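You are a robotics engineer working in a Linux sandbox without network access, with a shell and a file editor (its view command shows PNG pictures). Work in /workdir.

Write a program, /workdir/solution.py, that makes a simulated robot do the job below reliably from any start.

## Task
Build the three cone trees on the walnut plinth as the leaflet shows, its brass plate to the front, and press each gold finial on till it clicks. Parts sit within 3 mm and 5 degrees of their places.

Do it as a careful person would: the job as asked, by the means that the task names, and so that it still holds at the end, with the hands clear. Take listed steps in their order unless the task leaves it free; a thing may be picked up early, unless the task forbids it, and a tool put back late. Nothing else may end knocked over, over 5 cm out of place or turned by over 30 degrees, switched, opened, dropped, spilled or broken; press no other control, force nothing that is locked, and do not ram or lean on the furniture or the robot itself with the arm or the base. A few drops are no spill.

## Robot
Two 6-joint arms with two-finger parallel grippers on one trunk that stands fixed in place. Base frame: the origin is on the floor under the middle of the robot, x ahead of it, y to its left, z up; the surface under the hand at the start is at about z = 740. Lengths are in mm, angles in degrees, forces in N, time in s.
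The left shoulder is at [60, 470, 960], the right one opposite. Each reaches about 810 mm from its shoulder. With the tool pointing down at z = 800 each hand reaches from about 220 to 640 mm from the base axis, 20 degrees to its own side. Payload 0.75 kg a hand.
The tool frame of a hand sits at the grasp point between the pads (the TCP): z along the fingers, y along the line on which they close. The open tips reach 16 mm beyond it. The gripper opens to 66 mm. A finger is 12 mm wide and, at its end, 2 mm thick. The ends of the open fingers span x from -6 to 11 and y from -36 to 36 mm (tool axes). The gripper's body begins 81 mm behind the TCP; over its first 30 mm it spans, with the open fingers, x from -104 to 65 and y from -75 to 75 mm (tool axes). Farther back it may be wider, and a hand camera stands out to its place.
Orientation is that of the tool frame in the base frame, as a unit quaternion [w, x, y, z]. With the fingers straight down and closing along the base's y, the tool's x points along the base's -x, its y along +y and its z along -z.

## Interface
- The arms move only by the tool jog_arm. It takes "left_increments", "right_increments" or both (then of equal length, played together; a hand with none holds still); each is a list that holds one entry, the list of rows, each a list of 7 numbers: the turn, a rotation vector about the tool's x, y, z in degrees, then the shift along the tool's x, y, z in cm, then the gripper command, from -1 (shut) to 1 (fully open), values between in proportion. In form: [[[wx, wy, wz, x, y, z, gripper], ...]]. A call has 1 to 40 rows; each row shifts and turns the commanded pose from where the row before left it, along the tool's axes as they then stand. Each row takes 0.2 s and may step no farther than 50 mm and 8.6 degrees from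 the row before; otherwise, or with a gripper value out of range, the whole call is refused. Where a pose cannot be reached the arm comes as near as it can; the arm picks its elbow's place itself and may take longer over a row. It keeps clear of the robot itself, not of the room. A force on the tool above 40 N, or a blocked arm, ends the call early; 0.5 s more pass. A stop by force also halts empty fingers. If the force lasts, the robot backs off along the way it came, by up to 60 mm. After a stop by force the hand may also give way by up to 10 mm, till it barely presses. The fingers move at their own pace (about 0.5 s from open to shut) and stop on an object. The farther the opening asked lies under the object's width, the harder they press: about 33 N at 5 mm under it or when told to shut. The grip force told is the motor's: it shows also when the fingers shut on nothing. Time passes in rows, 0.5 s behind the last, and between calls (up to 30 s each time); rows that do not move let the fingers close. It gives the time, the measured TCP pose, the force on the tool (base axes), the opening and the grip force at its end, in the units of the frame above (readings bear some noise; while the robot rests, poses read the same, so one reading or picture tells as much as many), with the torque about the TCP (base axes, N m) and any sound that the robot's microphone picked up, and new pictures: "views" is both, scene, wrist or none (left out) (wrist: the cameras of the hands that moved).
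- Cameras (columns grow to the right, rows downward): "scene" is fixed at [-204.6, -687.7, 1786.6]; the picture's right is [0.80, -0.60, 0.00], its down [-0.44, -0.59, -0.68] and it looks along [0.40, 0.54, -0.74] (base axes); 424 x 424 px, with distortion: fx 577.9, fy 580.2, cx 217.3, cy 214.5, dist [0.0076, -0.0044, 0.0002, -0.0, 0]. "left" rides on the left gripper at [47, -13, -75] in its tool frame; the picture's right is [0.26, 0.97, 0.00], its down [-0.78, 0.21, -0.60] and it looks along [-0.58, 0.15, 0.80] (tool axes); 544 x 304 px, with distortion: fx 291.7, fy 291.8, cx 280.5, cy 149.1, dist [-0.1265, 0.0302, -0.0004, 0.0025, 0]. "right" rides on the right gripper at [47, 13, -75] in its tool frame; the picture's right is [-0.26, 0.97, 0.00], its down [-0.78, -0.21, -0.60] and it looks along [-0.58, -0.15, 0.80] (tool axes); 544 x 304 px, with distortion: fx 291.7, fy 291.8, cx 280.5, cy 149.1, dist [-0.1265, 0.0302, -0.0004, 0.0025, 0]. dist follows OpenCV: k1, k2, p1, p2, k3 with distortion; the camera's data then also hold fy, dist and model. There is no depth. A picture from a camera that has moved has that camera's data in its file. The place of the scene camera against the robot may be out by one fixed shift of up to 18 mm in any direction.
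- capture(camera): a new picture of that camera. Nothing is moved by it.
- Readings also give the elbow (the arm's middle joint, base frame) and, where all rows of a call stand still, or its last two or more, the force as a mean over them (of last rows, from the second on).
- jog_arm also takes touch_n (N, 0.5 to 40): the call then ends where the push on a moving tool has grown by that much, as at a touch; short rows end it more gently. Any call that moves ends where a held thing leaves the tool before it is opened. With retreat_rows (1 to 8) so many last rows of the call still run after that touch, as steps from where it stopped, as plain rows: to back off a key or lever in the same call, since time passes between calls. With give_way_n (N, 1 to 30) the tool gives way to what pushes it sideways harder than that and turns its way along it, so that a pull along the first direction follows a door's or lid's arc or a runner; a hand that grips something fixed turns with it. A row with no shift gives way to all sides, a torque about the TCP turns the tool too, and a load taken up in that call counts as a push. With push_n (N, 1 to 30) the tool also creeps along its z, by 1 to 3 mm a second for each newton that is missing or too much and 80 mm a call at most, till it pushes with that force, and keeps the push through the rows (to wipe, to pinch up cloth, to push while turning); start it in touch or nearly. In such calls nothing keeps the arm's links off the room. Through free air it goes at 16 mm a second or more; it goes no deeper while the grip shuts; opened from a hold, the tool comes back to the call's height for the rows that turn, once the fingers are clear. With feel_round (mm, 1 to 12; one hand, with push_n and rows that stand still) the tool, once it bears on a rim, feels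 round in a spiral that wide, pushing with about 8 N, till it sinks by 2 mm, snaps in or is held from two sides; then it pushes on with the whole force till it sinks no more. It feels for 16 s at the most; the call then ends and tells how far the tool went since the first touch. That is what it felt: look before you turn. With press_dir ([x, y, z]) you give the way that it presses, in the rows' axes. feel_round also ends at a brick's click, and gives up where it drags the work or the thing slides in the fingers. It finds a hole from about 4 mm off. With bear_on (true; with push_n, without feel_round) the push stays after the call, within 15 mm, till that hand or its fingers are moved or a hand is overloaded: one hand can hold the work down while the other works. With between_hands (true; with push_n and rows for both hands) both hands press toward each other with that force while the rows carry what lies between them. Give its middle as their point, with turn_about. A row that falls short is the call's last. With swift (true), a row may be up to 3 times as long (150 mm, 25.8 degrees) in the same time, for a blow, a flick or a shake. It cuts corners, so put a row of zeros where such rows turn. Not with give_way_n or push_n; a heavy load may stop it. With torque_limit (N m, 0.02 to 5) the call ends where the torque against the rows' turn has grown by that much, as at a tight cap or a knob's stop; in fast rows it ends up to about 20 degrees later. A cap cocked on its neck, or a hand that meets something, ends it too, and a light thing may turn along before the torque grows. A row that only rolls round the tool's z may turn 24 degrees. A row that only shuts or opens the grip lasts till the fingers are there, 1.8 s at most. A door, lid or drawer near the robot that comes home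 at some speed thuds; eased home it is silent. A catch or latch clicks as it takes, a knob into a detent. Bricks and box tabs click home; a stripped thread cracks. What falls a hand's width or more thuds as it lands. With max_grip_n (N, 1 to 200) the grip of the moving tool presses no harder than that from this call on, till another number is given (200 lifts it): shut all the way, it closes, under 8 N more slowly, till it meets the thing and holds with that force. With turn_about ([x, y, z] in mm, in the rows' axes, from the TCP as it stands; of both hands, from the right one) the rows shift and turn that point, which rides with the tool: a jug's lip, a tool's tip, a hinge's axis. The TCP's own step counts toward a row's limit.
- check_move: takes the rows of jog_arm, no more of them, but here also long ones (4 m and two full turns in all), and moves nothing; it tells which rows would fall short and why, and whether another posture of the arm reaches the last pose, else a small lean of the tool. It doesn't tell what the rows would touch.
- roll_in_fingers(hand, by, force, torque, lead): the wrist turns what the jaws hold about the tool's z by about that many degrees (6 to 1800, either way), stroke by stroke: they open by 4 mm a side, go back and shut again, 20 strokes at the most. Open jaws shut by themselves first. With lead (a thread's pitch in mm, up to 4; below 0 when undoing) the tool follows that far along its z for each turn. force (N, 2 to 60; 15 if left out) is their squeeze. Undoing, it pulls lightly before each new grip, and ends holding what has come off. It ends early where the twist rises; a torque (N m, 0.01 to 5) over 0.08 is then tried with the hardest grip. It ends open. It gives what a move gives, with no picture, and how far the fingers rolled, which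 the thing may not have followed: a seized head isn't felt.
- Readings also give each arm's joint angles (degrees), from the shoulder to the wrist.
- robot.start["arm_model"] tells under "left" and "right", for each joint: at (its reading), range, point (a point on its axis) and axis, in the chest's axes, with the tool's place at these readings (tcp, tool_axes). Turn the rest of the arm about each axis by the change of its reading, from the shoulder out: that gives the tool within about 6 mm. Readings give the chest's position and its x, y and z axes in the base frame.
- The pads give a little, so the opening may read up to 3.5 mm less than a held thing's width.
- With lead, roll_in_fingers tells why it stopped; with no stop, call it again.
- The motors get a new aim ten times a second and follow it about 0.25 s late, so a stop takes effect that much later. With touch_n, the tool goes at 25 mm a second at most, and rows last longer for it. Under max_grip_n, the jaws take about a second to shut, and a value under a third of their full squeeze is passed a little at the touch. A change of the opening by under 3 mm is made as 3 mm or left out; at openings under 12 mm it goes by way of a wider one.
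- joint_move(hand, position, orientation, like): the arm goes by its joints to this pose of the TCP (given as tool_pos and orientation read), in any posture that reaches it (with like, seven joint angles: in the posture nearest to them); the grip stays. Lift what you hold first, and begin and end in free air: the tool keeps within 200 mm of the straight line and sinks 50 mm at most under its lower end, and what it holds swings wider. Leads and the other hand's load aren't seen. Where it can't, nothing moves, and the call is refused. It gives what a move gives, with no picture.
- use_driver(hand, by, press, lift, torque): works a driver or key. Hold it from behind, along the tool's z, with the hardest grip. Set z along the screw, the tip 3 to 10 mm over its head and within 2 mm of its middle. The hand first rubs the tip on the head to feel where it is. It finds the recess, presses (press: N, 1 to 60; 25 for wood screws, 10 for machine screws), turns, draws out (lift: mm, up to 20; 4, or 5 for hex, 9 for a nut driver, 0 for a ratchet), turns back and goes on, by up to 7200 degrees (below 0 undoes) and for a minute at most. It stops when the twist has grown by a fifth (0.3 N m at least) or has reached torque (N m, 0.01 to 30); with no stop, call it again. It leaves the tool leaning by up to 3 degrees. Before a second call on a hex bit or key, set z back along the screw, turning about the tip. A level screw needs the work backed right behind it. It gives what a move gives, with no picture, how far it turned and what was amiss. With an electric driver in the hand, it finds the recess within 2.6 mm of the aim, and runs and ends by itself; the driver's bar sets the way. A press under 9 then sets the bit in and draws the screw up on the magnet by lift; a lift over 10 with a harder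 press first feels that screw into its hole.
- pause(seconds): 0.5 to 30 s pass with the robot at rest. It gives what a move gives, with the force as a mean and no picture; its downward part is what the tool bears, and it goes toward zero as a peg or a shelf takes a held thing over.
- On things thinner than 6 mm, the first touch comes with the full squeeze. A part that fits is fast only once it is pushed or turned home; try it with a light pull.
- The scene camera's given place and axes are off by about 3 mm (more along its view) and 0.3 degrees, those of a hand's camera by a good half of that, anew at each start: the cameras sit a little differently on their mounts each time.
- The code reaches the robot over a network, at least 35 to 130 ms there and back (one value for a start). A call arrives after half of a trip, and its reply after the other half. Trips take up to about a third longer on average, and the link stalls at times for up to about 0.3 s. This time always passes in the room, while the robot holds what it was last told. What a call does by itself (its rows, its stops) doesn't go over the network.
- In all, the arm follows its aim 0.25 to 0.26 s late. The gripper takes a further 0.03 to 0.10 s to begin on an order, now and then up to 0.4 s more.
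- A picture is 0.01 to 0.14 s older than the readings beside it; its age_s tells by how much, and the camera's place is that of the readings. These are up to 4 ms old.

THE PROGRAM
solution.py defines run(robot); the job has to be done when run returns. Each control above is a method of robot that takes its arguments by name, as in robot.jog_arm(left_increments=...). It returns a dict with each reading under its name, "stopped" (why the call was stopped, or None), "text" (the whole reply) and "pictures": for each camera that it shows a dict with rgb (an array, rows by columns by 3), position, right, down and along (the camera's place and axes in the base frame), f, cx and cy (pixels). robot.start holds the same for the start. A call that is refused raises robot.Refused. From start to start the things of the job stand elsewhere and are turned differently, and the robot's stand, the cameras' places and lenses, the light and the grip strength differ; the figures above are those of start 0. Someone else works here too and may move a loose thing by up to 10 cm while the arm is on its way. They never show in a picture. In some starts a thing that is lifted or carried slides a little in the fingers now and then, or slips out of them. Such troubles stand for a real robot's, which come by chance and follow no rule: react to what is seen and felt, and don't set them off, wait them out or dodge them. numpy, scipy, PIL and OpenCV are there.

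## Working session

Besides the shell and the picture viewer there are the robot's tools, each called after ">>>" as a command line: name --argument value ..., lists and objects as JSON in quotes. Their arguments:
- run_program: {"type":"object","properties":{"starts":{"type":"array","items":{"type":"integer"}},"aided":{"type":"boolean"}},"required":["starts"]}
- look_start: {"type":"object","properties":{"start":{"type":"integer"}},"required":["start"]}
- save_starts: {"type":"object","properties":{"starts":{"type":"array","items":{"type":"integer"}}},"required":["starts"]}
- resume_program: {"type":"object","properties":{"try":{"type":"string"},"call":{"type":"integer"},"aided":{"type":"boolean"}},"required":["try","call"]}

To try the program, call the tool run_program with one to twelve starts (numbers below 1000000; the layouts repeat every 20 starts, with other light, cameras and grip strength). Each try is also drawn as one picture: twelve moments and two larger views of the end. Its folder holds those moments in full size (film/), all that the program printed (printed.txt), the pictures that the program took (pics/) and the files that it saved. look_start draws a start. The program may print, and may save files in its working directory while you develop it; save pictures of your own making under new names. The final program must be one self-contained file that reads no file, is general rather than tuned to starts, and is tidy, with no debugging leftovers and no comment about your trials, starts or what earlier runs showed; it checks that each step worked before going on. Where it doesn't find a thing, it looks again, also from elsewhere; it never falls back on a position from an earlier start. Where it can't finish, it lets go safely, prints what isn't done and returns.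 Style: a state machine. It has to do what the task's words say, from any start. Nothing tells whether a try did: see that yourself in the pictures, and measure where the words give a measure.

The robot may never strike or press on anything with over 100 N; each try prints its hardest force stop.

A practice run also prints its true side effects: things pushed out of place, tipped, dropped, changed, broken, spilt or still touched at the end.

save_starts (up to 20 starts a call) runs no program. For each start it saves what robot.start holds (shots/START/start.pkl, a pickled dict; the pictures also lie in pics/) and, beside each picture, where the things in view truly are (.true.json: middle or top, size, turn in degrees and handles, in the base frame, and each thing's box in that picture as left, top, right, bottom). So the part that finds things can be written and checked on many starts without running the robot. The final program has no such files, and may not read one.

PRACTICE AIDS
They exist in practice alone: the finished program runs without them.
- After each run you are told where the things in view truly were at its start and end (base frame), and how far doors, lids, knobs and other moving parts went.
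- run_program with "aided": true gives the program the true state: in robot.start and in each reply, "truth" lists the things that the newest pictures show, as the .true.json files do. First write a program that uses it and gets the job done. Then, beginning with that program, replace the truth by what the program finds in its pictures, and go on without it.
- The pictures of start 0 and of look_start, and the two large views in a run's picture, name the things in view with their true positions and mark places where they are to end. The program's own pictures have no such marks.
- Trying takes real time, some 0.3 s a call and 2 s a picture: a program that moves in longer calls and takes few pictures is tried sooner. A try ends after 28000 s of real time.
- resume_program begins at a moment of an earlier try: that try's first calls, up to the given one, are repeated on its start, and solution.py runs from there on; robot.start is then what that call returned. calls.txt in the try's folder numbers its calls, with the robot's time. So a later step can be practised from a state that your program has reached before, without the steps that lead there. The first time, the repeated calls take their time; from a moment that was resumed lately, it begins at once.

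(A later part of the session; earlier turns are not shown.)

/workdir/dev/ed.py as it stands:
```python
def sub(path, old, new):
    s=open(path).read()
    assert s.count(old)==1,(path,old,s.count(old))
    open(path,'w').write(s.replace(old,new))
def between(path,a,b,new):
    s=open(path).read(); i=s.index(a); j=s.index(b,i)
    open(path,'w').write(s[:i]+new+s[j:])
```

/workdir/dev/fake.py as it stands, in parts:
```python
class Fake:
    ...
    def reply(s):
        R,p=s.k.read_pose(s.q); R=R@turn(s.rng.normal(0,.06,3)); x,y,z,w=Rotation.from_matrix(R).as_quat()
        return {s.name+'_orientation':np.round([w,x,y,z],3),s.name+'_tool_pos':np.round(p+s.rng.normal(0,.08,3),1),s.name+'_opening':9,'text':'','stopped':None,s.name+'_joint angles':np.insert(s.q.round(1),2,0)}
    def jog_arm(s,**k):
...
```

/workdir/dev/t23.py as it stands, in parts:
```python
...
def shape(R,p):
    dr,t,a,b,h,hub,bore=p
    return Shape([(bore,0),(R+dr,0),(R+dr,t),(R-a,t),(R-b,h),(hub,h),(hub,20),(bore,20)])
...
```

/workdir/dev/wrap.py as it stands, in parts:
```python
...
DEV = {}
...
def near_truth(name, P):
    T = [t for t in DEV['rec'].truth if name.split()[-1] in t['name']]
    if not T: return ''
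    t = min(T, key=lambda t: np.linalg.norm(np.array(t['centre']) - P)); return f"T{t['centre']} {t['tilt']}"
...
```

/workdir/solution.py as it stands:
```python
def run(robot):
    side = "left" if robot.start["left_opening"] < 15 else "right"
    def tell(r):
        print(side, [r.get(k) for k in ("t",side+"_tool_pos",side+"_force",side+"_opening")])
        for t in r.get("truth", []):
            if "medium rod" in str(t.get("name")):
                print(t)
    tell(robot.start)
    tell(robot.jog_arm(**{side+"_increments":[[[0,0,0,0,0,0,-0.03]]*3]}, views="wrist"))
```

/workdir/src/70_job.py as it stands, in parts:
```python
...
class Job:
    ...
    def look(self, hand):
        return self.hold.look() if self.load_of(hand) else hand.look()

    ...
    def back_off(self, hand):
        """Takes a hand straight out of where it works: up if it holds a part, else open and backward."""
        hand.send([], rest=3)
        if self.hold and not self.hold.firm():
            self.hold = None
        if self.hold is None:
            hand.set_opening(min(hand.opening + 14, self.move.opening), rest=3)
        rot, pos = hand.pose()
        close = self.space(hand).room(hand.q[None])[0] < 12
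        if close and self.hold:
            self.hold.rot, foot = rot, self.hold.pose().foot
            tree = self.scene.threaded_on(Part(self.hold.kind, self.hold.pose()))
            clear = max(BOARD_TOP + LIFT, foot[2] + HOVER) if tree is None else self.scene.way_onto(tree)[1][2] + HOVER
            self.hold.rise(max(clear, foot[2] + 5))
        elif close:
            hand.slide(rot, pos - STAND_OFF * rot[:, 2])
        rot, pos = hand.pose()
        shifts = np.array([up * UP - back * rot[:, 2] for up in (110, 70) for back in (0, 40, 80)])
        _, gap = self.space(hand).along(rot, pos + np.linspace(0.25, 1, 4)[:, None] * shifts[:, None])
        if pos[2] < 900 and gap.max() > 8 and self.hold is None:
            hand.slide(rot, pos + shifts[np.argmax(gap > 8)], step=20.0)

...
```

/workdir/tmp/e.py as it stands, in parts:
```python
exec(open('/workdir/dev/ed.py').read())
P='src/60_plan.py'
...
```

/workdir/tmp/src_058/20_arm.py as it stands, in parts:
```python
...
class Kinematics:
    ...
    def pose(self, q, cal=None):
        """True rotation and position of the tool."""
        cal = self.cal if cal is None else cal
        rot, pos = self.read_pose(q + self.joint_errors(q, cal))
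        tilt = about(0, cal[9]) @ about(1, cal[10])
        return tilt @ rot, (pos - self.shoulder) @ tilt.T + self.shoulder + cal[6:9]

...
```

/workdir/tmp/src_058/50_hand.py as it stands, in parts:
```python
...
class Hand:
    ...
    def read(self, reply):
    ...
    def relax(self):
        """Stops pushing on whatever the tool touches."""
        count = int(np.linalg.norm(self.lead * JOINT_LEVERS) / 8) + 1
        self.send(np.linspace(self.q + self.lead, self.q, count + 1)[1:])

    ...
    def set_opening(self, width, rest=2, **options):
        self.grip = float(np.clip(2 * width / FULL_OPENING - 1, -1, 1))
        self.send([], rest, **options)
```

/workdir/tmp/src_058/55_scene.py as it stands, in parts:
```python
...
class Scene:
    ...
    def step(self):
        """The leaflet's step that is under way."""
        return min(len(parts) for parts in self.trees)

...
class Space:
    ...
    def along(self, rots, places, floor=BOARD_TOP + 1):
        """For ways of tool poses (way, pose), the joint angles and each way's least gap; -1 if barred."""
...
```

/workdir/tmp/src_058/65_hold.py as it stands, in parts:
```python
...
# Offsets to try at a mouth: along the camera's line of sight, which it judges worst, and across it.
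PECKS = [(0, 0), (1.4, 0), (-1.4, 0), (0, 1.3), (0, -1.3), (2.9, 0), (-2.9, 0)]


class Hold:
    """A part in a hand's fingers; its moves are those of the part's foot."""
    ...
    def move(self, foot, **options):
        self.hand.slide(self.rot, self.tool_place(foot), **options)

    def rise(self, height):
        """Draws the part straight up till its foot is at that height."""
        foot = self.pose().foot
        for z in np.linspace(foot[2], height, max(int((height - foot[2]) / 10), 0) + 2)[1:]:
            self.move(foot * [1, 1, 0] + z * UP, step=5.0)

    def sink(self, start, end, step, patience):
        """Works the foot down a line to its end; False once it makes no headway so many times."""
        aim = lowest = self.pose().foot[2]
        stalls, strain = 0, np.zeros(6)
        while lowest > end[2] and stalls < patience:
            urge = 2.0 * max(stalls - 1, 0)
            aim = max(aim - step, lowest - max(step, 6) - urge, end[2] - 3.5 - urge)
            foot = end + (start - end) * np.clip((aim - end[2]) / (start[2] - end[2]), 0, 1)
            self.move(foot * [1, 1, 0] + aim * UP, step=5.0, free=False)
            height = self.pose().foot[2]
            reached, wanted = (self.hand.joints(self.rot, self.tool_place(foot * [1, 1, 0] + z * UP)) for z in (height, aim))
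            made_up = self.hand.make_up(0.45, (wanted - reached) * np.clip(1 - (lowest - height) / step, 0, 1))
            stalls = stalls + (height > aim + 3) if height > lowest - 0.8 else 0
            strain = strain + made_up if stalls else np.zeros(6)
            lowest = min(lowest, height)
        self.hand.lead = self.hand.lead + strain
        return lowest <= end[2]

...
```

```bash
cd /workdir && python3 - <<'E'
L=[l.split() for l in open('runs/044_start103/calls.txt') if l[0].isdigit()]
print(' '.join((l[0]+'C') if l[3]=='capture' else '.' for l in L[40:260]))
E
cat dev/wrap.py | head -120; cat build.sh
```

```text
41C . 43C . 45C . 47C . . . 51C . 53C . . 56C . . . . . . . . . . 67C . 69C . . . . . . . . . 79C . . . . . . . . . . . . . . . . . . 98C . . . 102C 103C . 105C . 107C . 109C . 111C . . . . . . . . . 121C . . . . . . . . . 131C . . . . . . . . . . . . . . 146C . . 149C . 151C . . 154C . . . . . . . . . . 165C . 167C . . . . . . . . . . . . . . 182C . 184C . 186C . . 189C . . . . . . . . . . 200C . 202C . . . . . . . . . . . . . . 217C . 219C . 221C . . 224C . . . . . . 231C . 233C . . . . . . . . . . . . . . 248C . . . 252C . 254C . 256C . . 259C .


# ===== development wrapper (not part of the final program)
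import pickle, time, traceback, sys
np.set_printoptions(precision=1, suppress=True, linewidth=170)
LOGF = None
def log(*a): print(*a, file=LOGF, flush=True)
class Recorder:
    def __init__(s, robot):
        s.robot, s.start, s.Refused, s.n, s.t = robot, robot.start, robot.Refused, 0, 0
        s.f = open('tape0000.pkl', 'wb'); pickle.dump(dict(robot.start), s.f); s.truth = []
    def __getattr__(s, name):
        def call(**k):
            r = getattr(s.robot, name)(**k); s.n += 1; s.t = r.get('t', s.t)
            if s.f.tell() > 33e6: s.f = open('tape%04d.pkl' % s.n, 'wb')
            pickle.dump((name, k, dict(r)), s.f); s.f.flush()
            if name == 'capture': s.truth = r.get('truth') or []
            odd = [l for l in r['text'].split('\n') if l.startswith('heard') or 'reach' in l]
            if r.get('stopped') or odd: log('      !!', s.n, r.get('stopped'), odd)
            return r
        return call
DEV = {}
def wrap(owner, name, after=None, before=None):
    fn = getattr(owner, name) if not isinstance(owner, dict) else owner[name]
    def w(*a, **k):
        if before: before(*a, **k)
        r = fn(*a, **k)
        if after: after(r, *a, **k)
        return r
    w.__name__ = name
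    if isinstance(owner, dict): owner[name] = w
    else: setattr(owner, name, w)
def tilt(p): return angle_between(p.axis, UP)
def near_truth(name, P):
    T = [t for t in DEV['rec'].truth if name.split()[-1] in t['name']]
    if not T: return ''
    t = min(T, key=lambda t: np.linalg.norm(np.array(t['centre']) - P)); return f"T{t['centre']} {t['tilt']}"
def instrument():
    rec = lambda: DEV['rec']
    for n in [n for n in ('calibrate survey choose approach grasp carry sight mate leave release recover set_aside abandon finish press inspect straighten').split() if hasattr(Job, n)]:
        wrap(Job, n, before=lambda j, n=n: log(f'[{rec().n} t{rec().t:.0f} c{time.process_time():.0f}] {n}'))
    def chosen(r, j):
        m = j.move
        if m: log('   ==', m.hand.name, ('press ' if r.__name__ == 'press' else '') + m.part.kind.name, m.part.pose.foot, 'tilt %.0f' % tilt(m.part.pose), '->', m.tree, m.rest and (m.rest.foot, m.rest.axis), 'lean %.0f' % angle_between(-m.rot[:, 2], m.part.pose.axis), 'q', m.hand.kin.joints(m.rot, grip_pose(j.scene, m.part, m.rot)[0]))
    wrap(Job, 'choose', after=chosen, before=lambda j: open('state_%d.pkl' % rec().n, 'wb').write(freeze(j)))
    def stock(r, s, plan, held=None): log('   stock', len(s.loose), [(p.kind.name.split()[0][:5], *p.pose.foot.round().astype(int).tolist(), round(tilt(p.pose))) for p in s.loose], 'holes', s.holes.ravel())
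    wrap(Scene, 'take_stock', after=stock)
    wrap(Job, 'review', before=lambda j: j.tours and log('   REVIEW', *[(p.middle() - h)[:2] for h, t in zip(j.scene.holes, j.scene.trees) for p in (t[3], t[5])]))
    wrap(Job, 'plan_nudge', after=lambda m, j, tree, part: log('   NUDGE', m.hand.name, part.kind.name, tree, 'lean %.0f' % angle_between(-m.rot[:, 2], UP)))
    FITS = open('fits.pkl', 'wb')
    wrap(HandView, '__init__', after=lambda r, v, *a: setattr(v, 'n', rec().n))
    def record(who, r, shape, guess, views, spread, pivot):
        name = next((k.name for st in LEAFLET for k in st if k.shape is shape), None) or next(k for k, v in globals().items() if v is shape)
        vs = [(v.n, v.rot, v.eye, [(a, b, [x.corners.astype('f4') for x in c]) for a, b, c in v.screens], v.tool) for v in views]
        pickle.dump(dict(who=who, name=name, n=rec().n, guess=(guess.foot, guess.axis), spread=spread, pivot=pivot, views=vs, pose=(r[0].foot, r[0].axis), support=r[1], truth=rec().truth), FITS); FITS.flush()
    def fitted(r, shape, guess, views, spread, pivot=0.0):
        who = sys._getframe(2).f_code.co_name
        if who == 'look' and spread is IN_HAND: record(who, r, shape, guess, views, spread, pivot)
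        if who in ('resting_pose', 'find_rods', '<listcomp>', '<genexpr>', 'look', 'fit_finial', 'find_fallen'): return
        record(who, r, shape, guess, views, spread, pivot)
        log('   fit', who, 'd', r[0].at(pivot) - guess.at(pivot), 'foot', r[0].foot, 'tilt %.1f sup %.2f' % (tilt(r[0]), r[1]), near_truth(DEV['job'].move.part.kind.name, r[0].foot) if DEV['job'].move else '')
    wrap(globals(), 'fit_pose', after=fitted)
    def looked(r, h):
        p = h.load.pose; log('   held', rec().n, p.at(h.kind.grip), 'lean %.1f side %.1f' % (np.degrees(np.arctan2(-p.axis[0], -p.axis[2])), np.degrees(p.axis[1])), 'open', h.hand.opening, 'mid', h.pose().at(h.kind.shape.height / 2), near_truth(h.kind.name, h.pose().foot))
    wrap(Hold, 'look', after=looked)
    def held(r, h, hand, part): log('   grip', h.gripped.at(h.kind.grip), 'lean %.1f' % np.degrees(np.arctan2(-h.gripped.axis[0], -h.gripped.axis[2])), 'open', hand.opening, 'y off %.1f' % part.pose.within(*hand.pose()).at(h.kind.grip)[1])
    wrap(Hold, '__init__', after=held)
    def moved(r, h, foot, **k): DEV.setdefault('mv', []).append((foot[2], h.pose().foot - foot))
    wrap(Hold, 'move', after=moved)
    def flush(tag):
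        def f(r, h, *a, **k): log('     ', tag, rec().n, r if r is not None else '', ' '.join('%.0f:(%.1f %.1f %.1f)' % (z, *e) for z, e in DEV.pop('mv', [])))
        return f
    wrap(Hold, 'sink', after=flush('sink')); wrap(Hold, 'centre', after=flush('centre'))
    wrap(globals(), 'collar_on', after=lambda r, cone, views: log('   collar %.1f %.2f' % ((r[0].foot - cone.top())[2], r[1])))
    wrap(Hand, 'press', before=lambda hand, rot, pos, contact, hardest, slack: DEV.update(press=[hand, rot, pos, contact, hardest, 0]), after=lambda *a: DEV.pop('press'))
    wrap(Hand, 'settle', after=lambda r, hand, rot, pos, within, tries: tries > 5 and log('      settled', rec().n, DEV['job'].move.part.pose.within(*hand.pose()).at(BALL)))
    def opened(r, hand, width, *a, **k):
        if sys._getframe(2).f_code.co_name == 'press' and width < 15: log('      pinch', DEV['job'].move.part.pose.within(*hand.pose()).at(BALL), hand.opening, hand.reply[hand.name + '_grasp_force'])
    wrap(Hand, 'set_opening', after=opened)
    def pushed(r, hand, aims, *a, **k):
        if 'press' not in DEV or sys._getframe(2).f_code.co_name != 'press': return
        _, rot, pos, contact, hardest, i = DEV['press']; DEV['press'][-1] += 1
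        log('      push %.1f' % (hardest * (i + 1) / 12), 'z %.1f' % (hand.pose()[1] + hand.pose()[0] @ contact)[2], hand.pose()[1] + hand.pose()[0] @ contact - pos - rot @ contact, np.array(hand.reply[hand.name + '_force']), hand.opening, hand.reply[hand.name + '_grasp_force'])
    wrap(Hand, 'send', after=pushed)
    def travelled(r, hand, corners, *a, **k):
        if DEV['job'].scene: log('      go', hand.name, len(corners), hand.q, 'miss', hand.pose()[1] - hand.kin.pose(corners[-1])[1])
    wrap(Hand, 'travel', after=travelled)
    wrap(Scene, 'sits', after=lambda r, s, tree, part, views: log('   book', tree, part.kind.name, r, len(views)))
    wrap(Trouble, '__init__', before=lambda s, *a: log('   TROUBLE', rec().n, *a))
    wrap(Job, '__init__', before=lambda j, r: DEV.update(job=j))
import io, base64, zlib
def freeze(job):
    class P(pickle.Pickler):
        def persistent_id(s, o):
            if o is DEV['rec']: return ('robot',)
            if isinstance(o, Kind): return ('kind',) + next((i, k) for i, st in enumerate(LEAFLET) for k, x in enumerate(st) if x is o)
            if isinstance(o, type) and o.__name__ in ('Job Hand Kinematics Scene Block Part Pose Move').split(): return ('cls', o.__name__)
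            if isinstance(o, dict) and 'text' in o or isinstance(o, View): return ('none',)
    f = io.BytesIO(); d = {k: v for k, v in job.__dict__.items() if k not in ('move', 'hold')}; P(f).dump(d); return f.getvalue()
def thaw(data):
    class U(pickle.Unpickler):
        def persistent_load(s, p):
            return {'robot': lambda: DEV['rec'], 'kind': lambda: LEAFLET[p[1]][p[2]], 'cls': lambda: globals()[p[1]], 'none': lambda: None}[p[0]]()
    return U(io.BytesIO(data)).load()
RESUME = None
def real_run(robot):
    job = Job(robot)
    if RESUME:
        job.__dict__.update(thaw(zlib.decompress(base64.b64decode(RESUME[1])))); robot.n = RESUME[0]
        for h in job.hands: h.read(robot.start) if h.name + '_opening' in robot.start else None; h.look()
        job.calibrate = job.choose
    job.run()
def run(robot):
    global LOGF
    LOGF = open('log.txt', 'w'); DEV['rec'] = Recorder(robot); instrument()
    try: real_run(DEV['rec'])
    except Exception:
        log(traceback.format_exc()); print(traceback.format_exc()[-200:])
    s = DEV['job'].scene
    print('built', [len(t) for t in s.trees] if s else None, 'calls', DEV['rec'].n, 'cpu %.0f' % time.process_time(), 'MB', __import__('resource').getrusage(0).ru_maxrss // 1024)
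#!/bin/bash
cd /workdir; cat src/*.py > solution.py; [ "$1" = final ] || cat dev/wrap.py >> solution.py; python3 -m py_compile solution.py && python3 -m pyflakes solution.py 2>/dev/null | head
```

```bash
cd /workdir && cat > solution.py <<'E'
import numpy as np
from scipy.spatial.transform import Rotation
def run(robot):
    side = "left" if robot.start["left_opening"] < 15 else "right"
    def tell(r):
        print(side, [r.get(k) for k in ("t",side+"_tool_pos",side+"_force",side+"_opening",side+"_grasp_force")],
              [(t['centre'], t['tilt'], t['foot_top_z']) for t in r.get("truth", []) if "rod" in t["name"] and np.hypot(*(np.array(t['centre'])-r[side+"_tool_pos"])[:2])<25])
        return r
    jog = lambda rows, **k: tell(robot.jog_arm(**{side+"_increments":[rows]}, views="wrist", **k))
    w,x,y,z = tell(robot.start)[side+"_orientation"]
    up = (Rotation.from_quat([x,y,z,w]).as_matrix()[2]*0.5).tolist()
    jog([[0,0,0,0,0,0,-1]]*3, max_grip_n=2)
    for i in range(4):
        jog([[0,0,0,*up,-1]]*2)
    jog([[0,0,0,0,0,0,-1]]*3, max_grip_n=200)
E
```

```text
(no output)
```

>>> resume_program --try "059_start881250" --call 174 --aided true

```text
start 881250: the program ran to its end; ended at 243 s after 6 calls; force stops 0; side effects: tr rod0 is still touched; picture: runs/064_start881250/film.png
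truly, at the start (base frame, mm): medium rod middle [540.0, -30.0, 832.0], turned -90.0 degrees; wooden spool middle [497.0, 22.0, 763.0], turned 2.0 degrees; medium disc middle [290.0, 285.0, 756.0], turned -90.0 degrees; striped tree cone middle [405.0, -215.0, 796.0], turned -90.0 degrees; daisy collar middle [520.0, 377.0, 756.0], turned 20.0 degrees; long rod middle [540.0, 110.0, 842.0], turned -90.0 degrees; wooden spool middle [301.0, 165.0, 763.0], turned 30.0 degrees; large disc middle [499.0, 282.0, 756.0], turned -167.0 degrees; paisley tree cone middle [525.0, -215.0, 806.0], turned -20.0 degrees; daisy collar middle [431.0, 434.0, 756.0], turned 26.0 degrees; short rod middle [540.0, 40.0, 822.0], turned -90.0 degrees; wooden spool middle [569.0, -113.0, 763.0], turned -141.0 degrees; small disc middle [391.0, 330.0, 756.0], turned -173.0 degrees; brocade tree cone middle [290.0, -215.0, 786.0], turned 50.0 degrees; daisy collar middle [305.0, 410.0, 756.0], turned -90.0 degrees; gold finial middle [495.0, -330.0, 761.0], turned -90.0 degrees
truly, at the end (base frame, mm): medium rod middle [395.0, 146.0, 863.0], turned -12.0 degrees; wooden spool middle [497.0, 22.0, 763.0], turned 2.0 degrees; medium disc middle [290.0, 285.0, 756.0], turned -90.0 degrees; striped tree cone middle [405.0, -215.0, 796.0], turned -90.0 degrees; daisy collar middle [520.0, 377.0, 756.0], turned 20.0 degrees; long rod middle [404.0, 44.0, 848.0], turned -99.0 degrees; wooden spool middle [301.0, 165.0, 763.0], turned 30.0 degrees; large disc middle [499.0, 282.0, 756.0], turned -167.0 degrees; paisley tree cone middle [525.0, -215.0, 806.0], turned -20.0 degrees; daisy collar middle [431.0, 434.0, 756.0], turned 26.0 degrees; short rod middle [404.0, -61.0, 828.0], turned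 -58.0 degrees; small disc middle [391.0, 330.0, 756.0], turned -173.0 degrees; brocade tree cone middle [290.0, -215.0, 786.0], turned 50.0 degrees; daisy collar middle [305.0, 410.0, 756.0], turned -90.0 degrees; gold finial middle [495.0, -330.0, 761.0], turned -90.0 degrees; gold finial middle [405.0, -330.0, 761.0], turned -90.0 degrees
left [236.7, [404.4, 135.9, 819.7], [0.1, 0.3, 19.7], 8.6, 33.4] [([403.0, 140.0, 859.0], 5, [773.0, 945.0])]
left [237.9, [404.0, 135.5, 818.3], [0.6, -3.3, 21.1], 9.7, 2.5] [([402.0, 139.0, 859.0], 6, [773.0, 945.0])]
left [238.8, [402.6, 135.1, 818.2], [2.1, -4.0, 11.5], 9.9, 3.7] [([402.0, 139.0, 859.0], 7, [773.0, 945.0])]
left [239.8, [398.0, 137.1, 817.4], [2.1, -3.7, 2.5], 9.7, 3.1] [([398.0, 141.0, 858.0], 6, [772.0, 944.0])]
left [240.8, [395.5, 140.1, 817.3], [3.3, -5.7, -2.4], 9.7, 2.7] [([396.0, 143.0, 859.0], 6, [773.0, 945.0])]
left [241.8, [393.6, 144.8, 820.0], [-0.4, 0.7, -6.3], 9.7, 2.6] [([395.0, 147.0, 861.0], 6, [775.0, 947.0])]
left [242.9, [393.9, 144.0, 822.3], [3.6, -7.3, -3.8], 8.6, 33.2] [([395.0, 146.0, 863.0], 6, [777.0, 949.0])]
```

>>> resume_program --try "059_start881412" --call 103 --aided true

```text
start 881412: the program ran to its end; ended at 165 s after 6 calls; force stops 0; side effects: tr rod2 is still touched; picture: runs/065_start881412/film.png
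truly, at the start (base frame, mm): medium rod middle [490.0, -80.0, 832.0], turned -90.0 degrees; wooden spool middle [230.0, 90.0, 763.0], turned -90.0 degrees; medium disc middle [270.0, 209.0, 756.0], turned 106.0 degrees; striped tree cone middle [355.0, -265.0, 796.0], turned -90.0 degrees; daisy collar middle [472.0, 365.0, 756.0], turned -176.0 degrees; long rod middle [490.0, 60.0, 842.0], turned -90.0 degrees; wooden spool middle [446.0, -37.0, 763.0], turned 155.0 degrees; large disc middle [508.0, 269.0, 756.0], turned -21.0 degrees; paisley tree cone middle [475.0, -265.0, 806.0], turned -20.0 degrees; daisy collar middle [368.0, 428.0, 756.0], turned -28.0 degrees; short rod middle [490.0, -10.0, 822.0], turned -90.0 degrees; wooden spool middle [274.0, -41.0, 763.0], turned 87.0 degrees; small disc middle [378.0, 206.0, 756.0], turned -101.0 degrees; brocade tree cone middle [240.0, -265.0, 786.0], turned 50.0 degrees; daisy collar middle [267.0, 398.0, 756.0], turned -171.0 degrees; gold finial middle [432.0, -371.0, 757.0], turned -52.0 degrees
truly, at the end (base frame, mm): medium rod middle [490.0, -80.0, 832.0], turned -90.0 degrees; wooden spool middle [230.0, 90.0, 763.0], turned -90.0 degrees; medium disc middle [270.0, 209.0, 756.0], turned 106.0 degrees; striped tree cone middle [355.0, -265.0, 796.0], turned -90.0 degrees; daisy collar middle [472.0, 365.0, 756.0], turned -176.0 degrees; long rod middle [490.0, 60.0, 842.0], turned -90.0 degrees; wooden spool middle [446.0, -37.0, 763.0], turned 155.0 degrees; large disc middle [508.0, 269.0, 756.0], turned -21.0 degrees; paisley tree cone middle [475.0, -265.0, 806.0], turned -20.0 degrees; daisy collar middle [368.0, 428.0, 756.0], turned -28.0 degrees; short rod middle [354.0, -115.0,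 839.0], turned -133.0 degrees; wooden spool middle [274.0, -41.0, 763.0], turned 87.0 degrees; small disc middle [378.0, 206.0, 756.0], turned -101.0 degrees; brocade tree cone middle [240.0, -265.0, 786.0], turned 50.0 degrees; daisy collar middle [267.0, 398.0, 756.0], turned -171.0 degrees; gold finial middle [432.0, -370.0, 757.0], turned -52.0 degrees
left [157.7, [353.2, -119.5, 817.9], [-4.6, 11.3, 10.7], 8.7, 29.0] [([360.0, -121.0, 841.0], 6, [765.0, 917.0])]
left [158.9, [350.6, -116.3, 804.0], [-0.2, 1.5, 2.9], 9.6, 2.0] [([354.0, -114.0, 830.0], 1, [755.0, 906.0])]
left [159.9, [349.2, -115.0, 802.8], [1.5, -5.5, -0.1], 9.9, 2.4] [([354.0, -114.0, 830.0], 1, [754.0, 906.0])]
left [161.2, [347.5, -112.3, 800.4], [1.7, -4.5, -3.5], 9.9, 1.7] [([354.0, -114.0, 830.0], 1, [754.0, 906.0])]
left [162.2, [345.5, -109.7, 799.6], [0.4, 0.9, -5.5], 9.9, 2.4] [([354.0, -114.0, 830.0], 1, [754.0, 906.0])]
left [163.2, [345.2, -109.2, 808.0], [-0.8, 1.9, -4.9], 9.6, 1.9] [([354.0, -114.0, 837.0], 1, [761.0, 913.0])]
left [164.5, [345.5, -109.5, 809.7], [1.8, -4.7, -4.5], 8.7, 28.9] [([354.0, -115.0, 839.0], 1, [763.0, 915.0])]
```

```bash
cd /workdir && python3 - <<'E'
exec(open('dev/ed.py').read())
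import glob
H=glob.glob('src/65_*')[0]; J=glob.glob('src/70_*')[0]
sub(H,'''(2.9, 0), (-2.9, 0)]
''','''(2.9, 0), (-2.9, 0)]
SLACK_GRIP = 2.0
''')
sub(H,'''    def sink(self, start, end, step, patience):''','''    def work_loose(self, height):
        """Draws the part up in a slack grip, in which it rights itself if it is cocked and lifts nothing along."""
        self.hand.relax()
        self.hand.set_opening(0, rest=3, max_grip_n=SLACK_GRIP)
        self.rise(height)
        self.hand.set_opening(0, rest=3, max_grip_n=self.kind.force)

    def sink(self, start, end, step, patience):''')
sub(J,'''            self.hold.rise(max(clear, foot[2] + 5))
''','''            if tree is not None and self.hold.kind.role == "rod" and foot[2] < PLINTH_TOP:
                self.hold.work_loose(PLINTH_TOP + 3)
            self.hold.rise(max(clear, foot[2] + 5))
''')
E
cat > dev/jam.py <<'E'


_set_down, _seen = Hold.set_down, []
def _jam(self, start, seat):
    if self.kind.role == "rod" and self.kind.name not in _seen and seat[2] > 749:
        _seen.append(self.kind.name)
        fwd = np.cross(self.rot[:, 1], UP)
        way = [fwd, -fwd, self.rot[:, 1] * [1, 1, 0]][(len(_seen) + int(DEV['rec'].start['left_tool_pos'][0])) % 3]
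        for d in (2, 4, 5, 5):
            self.move(start + d * way - 3 * UP)
        for d in (6, 10):
            self.move(start + 5 * way - d * UP, free=False)
        self.hand.look()
        print('JAM', self.kind.name, way.round(1), self.pose().foot.round(1), near_truth(self.kind.name, self.pose().foot), self.hand.reply[self.hand.name + '_force'])
        return 15
    return _set_down(self, start, seat)
Hold.set_down = _jam
_back = Job.back_off
def _b(self, hand):
    _back(self, hand)
    if self.hold:
        hand.look()
        print('  OUT', DEV['rec'].n, self.hold.pose().at(self.hold.kind.shape.height / 2).round(1), near_truth(self.hold.kind.name, self.hold.pose().foot))
Job.back_off = _b
_choose = Job.choose
def choose(self):
    return self.finish if self.scene.step() > 0 or DEV['rec'].n > 420 else _choose(self)
Job.choose = choose
E
./build.sh && cat dev/jam.py >> solution.py
```

```text
(no output)
```

>>> run_program --starts '[881412,881250,103,881363]' --aided true

```text
start 881412: the program ran to its end; ended at 678 s after 468 calls; force stops 0; side effects: none; picture: runs/066_start881412/film.png
truly, at the start (base frame, mm): medium rod middle [490.0, -80.0, 832.0], turned -90.0 degrees; wooden spool middle [230.0, 90.0, 763.0], turned -90.0 degrees; medium disc middle [270.0, 209.0, 756.0], turned 106.0 degrees; striped tree cone middle [355.0, -265.0, 796.0], turned -90.0 degrees; daisy collar middle [472.0, 365.0, 756.0], turned -176.0 degrees; long rod middle [490.0, 60.0, 842.0], turned -90.0 degrees; wooden spool middle [446.0, -37.0, 763.0], turned 155.0 degrees; large disc middle [508.0, 269.0, 756.0], turned -21.0 degrees; paisley tree cone middle [475.0, -265.0, 806.0], turned -20.0 degrees; daisy collar middle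 [368.0, 428.0, 756.0], turned -28.0 degrees; short rod middle [490.0, -10.0, 822.0], turned -90.0 degrees; wooden spool middle [274.0, -41.0, 763.0], turned 87.0 degrees; small disc middle [378.0, 206.0, 756.0], turned -101.0 degrees; brocade tree cone middle [240.0, -265.0, 786.0], turned 50.0 degrees; daisy collar middle [267.0, 398.0, 756.0], turned -171.0 degrees; gold finial middle [432.0, -371.0, 757.0], turned -52.0 degrees
truly, at the end (base frame, mm): medium rod middle [349.0, 98.0, 838.0], turned -141.0 degrees; wooden spool middle [230.0, 90.0, 763.0], turned -90.0 degrees; medium disc middle [270.0, 209.0, 756.0], turned 106.0 degrees; striped tree cone middle [355.0, -265.0, 796.0], turned -90.0 degrees; daisy collar middle [472.0, 365.0, 756.0], turned -176.0 degrees; long rod middle [353.0, -7.0, 848.0], turned -168.0 degrees; wooden spool middle [446.0, -37.0, 763.0], turned 155.0 degrees; large disc middle [508.0, 269.0, 756.0], turned -21.0 degrees; paisley tree cone middle [475.0, -265.0, 806.0], turned -20.0 degrees; daisy collar middle [368.0, 428.0, 756.0], turned -28.0 degrees; short rod middle [358.0, -112.0, 828.0], turned -114.0 degrees; wooden spool middle [274.0, -41.0, 763.0], turned 87.0 degrees; small disc middle [378.0, 206.0, 756.0], turned -101.0 degrees; brocade tree cone middle [240.0, -265.0, 786.0], turned 50.0 degrees; daisy collar middle [267.0, 398.0, 756.0], turned -171.0 degrees; gold finial middle [432.0, -370.0, 757.0], turned -52.0 degrees
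JAM short rod [ 0.8  0.6 -0. ] [ 356.9 -110.8  767.8] T[365.0, -117.0, 843.0] 8 [-2.7, 2.8, 11.1]
trouble: the short rod did not go all the way down
  OUT 109 [ 357.2 -104.3  866.5] T[363.0, -107.0, 866.0] 1
trouble: the tree was not seen
  OUT 123 [ 276.4 -139.1  843.6] T[279.0, -140.0, 843.0] 2
JAM long rod [ 0.9  0.4 -0. ] [359.7   0.3 766.4] T[367.0, 0.0, 861.0] 6 [-4.3, -6.5, 9.9]
trouble: the long rod did not go all the way down
  OUT 241 [358.7   1.8 888.4] T[365.0, 1.0, 887.0] 5
trouble: the medium rod has slid in the fingers
  OUT 355 [352.  104.5 875.8] T[356.0, 102.0, 875.0] 6
JAM medium rod [-0.9 -0.4  0. ] [346.3 100.6 762.4] T[351.0, 98.0, 846.0] 1 [-4.1, -10.6, 3.3]
trouble: the medium rod did not go all the way down
  OUT 391 [346.3  98.  876.1] T[348.0, 94.0, 874.0] 3
not done: the right tree lacks spool, small disc, brocade cone, collar, finial
not done: the middle tree lacks spool, large disc, paisley cone, collar, finial
not done: the left tree lacks spool, medium disc, striped cone, collar, finial
built [1, 1, 1] calls 468 cpu 47 MB 259

start 881250: the program ran to its end; ended at 338 s after 264 calls; force stops 0; side effects: none; picture: runs/066_start881250/film.png
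truly, at the start (base frame, mm): medium rod middle [540.0, -30.0, 832.0], turned -90.0 degrees; wooden spool middle [497.0, 22.0, 763.0], turned 2.0 degrees; medium disc middle [290.0, 285.0, 756.0], turned -90.0 degrees; striped tree cone middle [405.0, -215.0, 796.0], turned -90.0 degrees; daisy collar middle [520.0, 377.0, 756.0], turned 20.0 degrees; long rod middle [540.0, 110.0, 842.0], turned -90.0 degrees; wooden spool middle [301.0, 165.0, 763.0], turned 30.0 degrees; large disc middle [499.0, 282.0, 756.0], turned -167.0 degrees; paisley tree cone middle [525.0, -215.0, 806.0], turned -20.0 degrees; daisy collar middle [431.0, 434.0, 756.0], turned 26.0 degrees; short rod middle [540.0, 40.0, 822.0], turned -90.0 degrees; wooden spool middle [569.0, -113.0, 763.0], turned -141.0 degrees; small disc middle [391.0, 330.0, 756.0], turned -173.0 degrees; brocade tree cone middle [290.0, -215.0, 786.0], turned 50.0 degrees; daisy collar middle [305.0, 410.0, 756.0], turned -90.0 degrees; gold finial middle [495.0, -330.0, 761.0], turned -90.0 degrees
truly, at the end (base frame, mm): medium rod middle [416.0, 147.0, 838.0], turned -118.0 degrees; wooden spool middle [497.0, 22.0, 763.0], turned 2.0 degrees; medium disc middle [290.0, 285.0, 756.0], turned -90.0 degrees; striped tree cone middle [405.0, -215.0, 796.0], turned -90.0 degrees; daisy collar middle [520.0, 377.0, 756.0], turned 20.0 degrees; long rod middle [414.0, 42.0, 848.0], turned -100.0 degrees; wooden spool middle [301.0, 165.0, 763.0], turned 30.0 degrees; large disc middle [499.0, 282.0, 756.0], turned -167.0 degrees; paisley tree cone middle [525.0, -215.0, 806.0], turned -20.0 degrees; daisy collar middle [431.0, 434.0, 756.0], turned 26.0 degrees; short rod middle [413.0, -63.0, 828.0],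 turned -65.0 degrees; wooden spool middle [569.0, -113.0, 763.0], turned -141.0 degrees; small disc middle [391.0, 330.0, 756.0], turned -173.0 degrees; daisy collar middle [305.0, 410.0, 756.0], turned -90.0 degrees; gold finial middle [495.0, -330.0, 761.0], turned -90.0 degrees; gold finial middle [405.0, -330.0, 761.0], turned -90.0 degrees
JAM long rod [1.  0.1 0. ] [408.7  40.6 761.1] T[411.0, 39.0, 857.0] 1 [-0.3, -1.6, 3.7]
trouble: the long rod did not go all the way down
  OUT 92 [411.7  41.5 886.9] T[414.0, 40.0, 886.0] 0
JAM short rod [ 0.9 -0.5  0. ] [413.  -65.7 761.2] T[414.0, -68.0, 836.0] 1 [-7.7, 13.7, 3.8]
trouble: the short rod did not go all the way down
  OUT 163 [413.6 -64.5 868.3] T[413.0, -65.0, 867.0] 2
JAM medium rod [ 0.4  0.9 -0. ] [411.5 147.5 761. ] T[414.0, 148.0, 845.0] 1 [0.8, -2.9, 3.5]
trouble: the medium rod did not go all the way down
  OUT 234 [415.1 148.6 878.1] T[418.0, 149.0, 876.0] 2
not done: the right tree lacks spool, small disc, brocade cone, collar, finial
not done: the middle tree lacks spool, large disc, paisley cone, collar, finial
not done: the left tree lacks spool, medium disc, striped cone, collar, finial
built [1, 1, 1] calls 264 cpu 20 MB 249

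start 103: the program ran to its end; ended at 496 s after 382 calls; force stops 0; side effects: none; picture: runs/066_start103/film.png
truly, at the start (base frame, mm): medium rod middle [590.0, -80.0, 832.0], turned -90.0 degrees; wooden spool middle [598.0, 172.0, 763.0], turned 2.0 degrees; medium disc middle [340.0, 235.0, 756.0], turned -90.0 degrees; striped tree cone middle [455.0, -265.0, 796.0], turned -90.0 degrees; daisy collar middle [555.0, 360.0, 756.0], turned -90.0 degrees; long rod middle [590.0, 60.0, 842.0], turned -90.0 degrees; wooden spool middle [373.0, 168.0, 763.0], turned 89.0 degrees; large disc middle [606.0, 250.0, 756.0], turned 75.0 degrees; paisley tree cone middle [578.0, -285.0, 806.0], turned 120.0 degrees; daisy collar middle [466.0, 390.0, 756.0], turned -45.0 degrees; short rod middle [590.0, -10.0, 822.0], turned -90.0 degrees; wooden spool middle [504.0, 193.0, 763.0], turned 157.0 degrees; small disc middle [473.0, 267.0, 756.0], turned -73.0 degrees; brocade tree cone middle [364.0, -281.0, 786.0], turned -2.0 degrees; daisy collar middle [369.0, 333.0, 756.0], turned -2.0 degrees; gold finial middle [545.0, -380.0, 761.0], turned -90.0 degrees
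truly, at the end (base frame, mm): medium rod middle [457.0, 105.0, 838.0], turned -70.0 degrees; wooden spool middle [598.0, 172.0, 763.0], turned 2.0 degrees; medium disc middle [340.0, 235.0, 756.0], turned -90.0 degrees; striped tree cone middle [455.0, -265.0, 796.0], turned -90.0 degrees; daisy collar middle [555.0, 360.0, 756.0], turned -90.0 degrees; long rod middle [455.0, 1.0, 848.0], turned -97.0 degrees; wooden spool middle [373.0, 168.0, 763.0], turned 89.0 degrees; large disc middle [606.0, 250.0, 756.0], turned 75.0 degrees; paisley tree cone middle [578.0, -285.0, 806.0], turned 120.0 degrees; daisy collar middle [466.0, 390.0, 756.0], turned -45.0 degrees; short rod middle [454.0, -105.0, 828.0], turned -179.0 degrees; wooden spool middle [504.0, 193.0, 763.0], turned 157.0 degrees; small disc middle [473.0, 267.0, 756.0], turned -73.0 degrees; brocade tree cone middle [364.0, -281.0, 786.0], turned -2.0 degrees; daisy collar middle [369.0, 333.0, 756.0], turned -2.0 degrees; gold finial middle [545.0, -380.0, 761.0], turned -90.0 degrees
JAM long rod [ 0.6  0.8 -0. ] [462.4  -4.3 762.1] T[458.0, -5.0, 858.0] 2 [-7.4, 6.5, 4.2]
trouble: the long rod did not go all the way down
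  OUT 113 [462.8  -1.8 888.2] T[456.0, -2.0, 888.0] 2
JAM medium rod [ 0.9  0.5 -0. ] [464.5 102.2 760.9] T[460.0, 101.0, 846.0] 0 [-0.7, 0.3, 1.7]
trouble: the medium rod did not go all the way down
  OUT 204 [464.6  98.5 878.2] T[460.0, 97.0, 878.0] 1
trouble: the tree was not seen
JAM short rod [-0.9  0.5 -0. ] [ 461. -106.  762.] T[453.0, -106.0, 837.0] 2 [3.1, -0.2, 3.6]
trouble: the short rod did not go all the way down
  OUT 351 [ 458.4 -105.   867.7] T[451.0, -104.0, 867.0] 4
not done: the right tree lacks spool, small disc, brocade cone, collar, finial
not done: the middle tree lacks spool, large disc, paisley cone, collar, finial
not done: the left tree lacks spool, medium disc, striped cone, collar, finial
built [1, 1, 1] calls 382 cpu 30 MB 248

start 881363: the program ran to its end; ended at 500 s after 366 calls; force stops 0; side effects: none; picture: runs/066_start881363/film.png
truly, at the start (base frame, mm): medium rod middle [590.0, -80.0, 832.0], turned -90.0 degrees; wooden spool middle [598.0, 172.0, 763.0], turned 2.0 degrees; medium disc middle [340.0, 235.0, 756.0], turned -90.0 degrees; striped tree cone middle [455.0, -265.0, 796.0], turned -90.0 degrees; daisy collar middle [555.0, 360.0, 756.0], turned -90.0 degrees; long rod middle [590.0, 60.0, 842.0], turned -90.0 degrees; wooden spool middle [373.0, 168.0, 763.0], turned 89.0 degrees; large disc middle [606.0, 250.0, 756.0], turned 75.0 degrees; paisley tree cone middle [578.0, -285.0, 806.0], turned 120.0 degrees; daisy collar middle [466.0, 390.0, 756.0], turned -45.0 degrees; short rod middle [590.0, -10.0, 822.0], turned -90.0 degrees; wooden spool middle [504.0, 193.0, 763.0], turned 157.0 degrees; small disc middle [473.0, 267.0, 756.0], turned -73.0 degrees; brocade tree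 cone middle [364.0, -281.0, 786.0], turned -2.0 degrees; daisy collar middle [369.0, 333.0, 756.0], turned -2.0 degrees; gold finial middle [545.0, -380.0, 761.0], turned -90.0 degrees
truly, at the end (base frame, mm): medium rod middle [447.0, 101.0, 838.0], turned -70.0 degrees; wooden spool middle [598.0, 172.0, 763.0], turned 2.0 degrees; striped tree cone middle [455.0, -265.0, 796.0], turned -90.0 degrees; long rod middle [450.0, -4.0, 848.0], turned -100.0 degrees; large disc middle [606.0, 250.0, 756.0], turned 75.0 degrees; paisley tree cone middle [578.0, -285.0, 806.0], turned 120.0 degrees; daisy collar middle [466.0, 390.0, 756.0], turned -45.0 degrees; short rod middle [454.0, -109.0, 828.0], turned -170.0 degrees; brocade tree cone middle [364.0, -281.0, 786.0], turned -2.0 degrees; gold finial middle [545.0, -380.0, 761.0], turned -90.0 degrees; gold finial middle [475.0, -375.0, 757.0], turned 31.0 degrees; gold finial middle [365.0, -380.0, 761.0], turned -90.0 degrees
JAM long rod [-0.8  0.6 -0. ] [455.6  -5.3 763.1] T[448.0, -4.0, 858.0] 3 [-7.9, 12.4, 3.2]
trouble: the long rod did not go all the way down
  OUT 110 [454.6  -7.7 886. ] T[448.0, -8.0, 885.0] 2
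JAM medium rod [-0.4  0.9  0. ] [452.4 102.9 760.7] T[450.0, 103.0, 846.0] 1 [-6.9, -17.9, 3.4]
trouble: the medium rod did not go all the way down
  OUT 210 [450.5 107.2 877.5] T[447.0, 107.0, 877.0] 1
trouble: the tree was not seen
JAM short rod [ 0.9 -0.4  0. ] [ 460.7 -108.3  760.6] T[457.0, -109.0, 836.0] 2 [-5.7, -3.9, 3.9]
trouble: the short rod did not go all the way down
  OUT 336 [ 461.8 -111.7  867.1] T[458.0, -113.0, 865.0] 2
not done: the right tree lacks spool, small disc, brocade cone, collar, finial
not done: the middle tree lacks spool, large disc, paisley cone, collar, finial
not done: the left tree lacks spool, medium disc, striped cone, collar, finial
built [1, 1, 1] calls 366 cpu 30 MB 248
```

```bash
cd /workdir && ./build.sh final && cp solution.py tmp/solution_067.py && cp -r src tmp/src_067 && diff tmp/solution_058.py solution.py; grep -n "DEV\|pickle\|open(\|truth" solution.py
```

```text
1681a1682
> SLACK_GRIP = 2.0
1741a1743,1749
>     def work_loose(self, height):
>         """Draws the part up in a slack grip, in which it rights itself if it is cocked and lifts nothing along."""
>         self.hand.relax()
>         self.hand.set_opening(0, rest=3, max_grip_n=SLACK_GRIP)
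>         self.rise(height)
>         self.hand.set_opening(0, rest=3, max_grip_n=self.kind.force)
> 
2299a2308,2309
>             if tree is not None and self.hold.kind.role == "rod" and foot[2] < PLINTH_TOP:
>                 self.hold.work_loose(PLINTH_TOP + 3)
```

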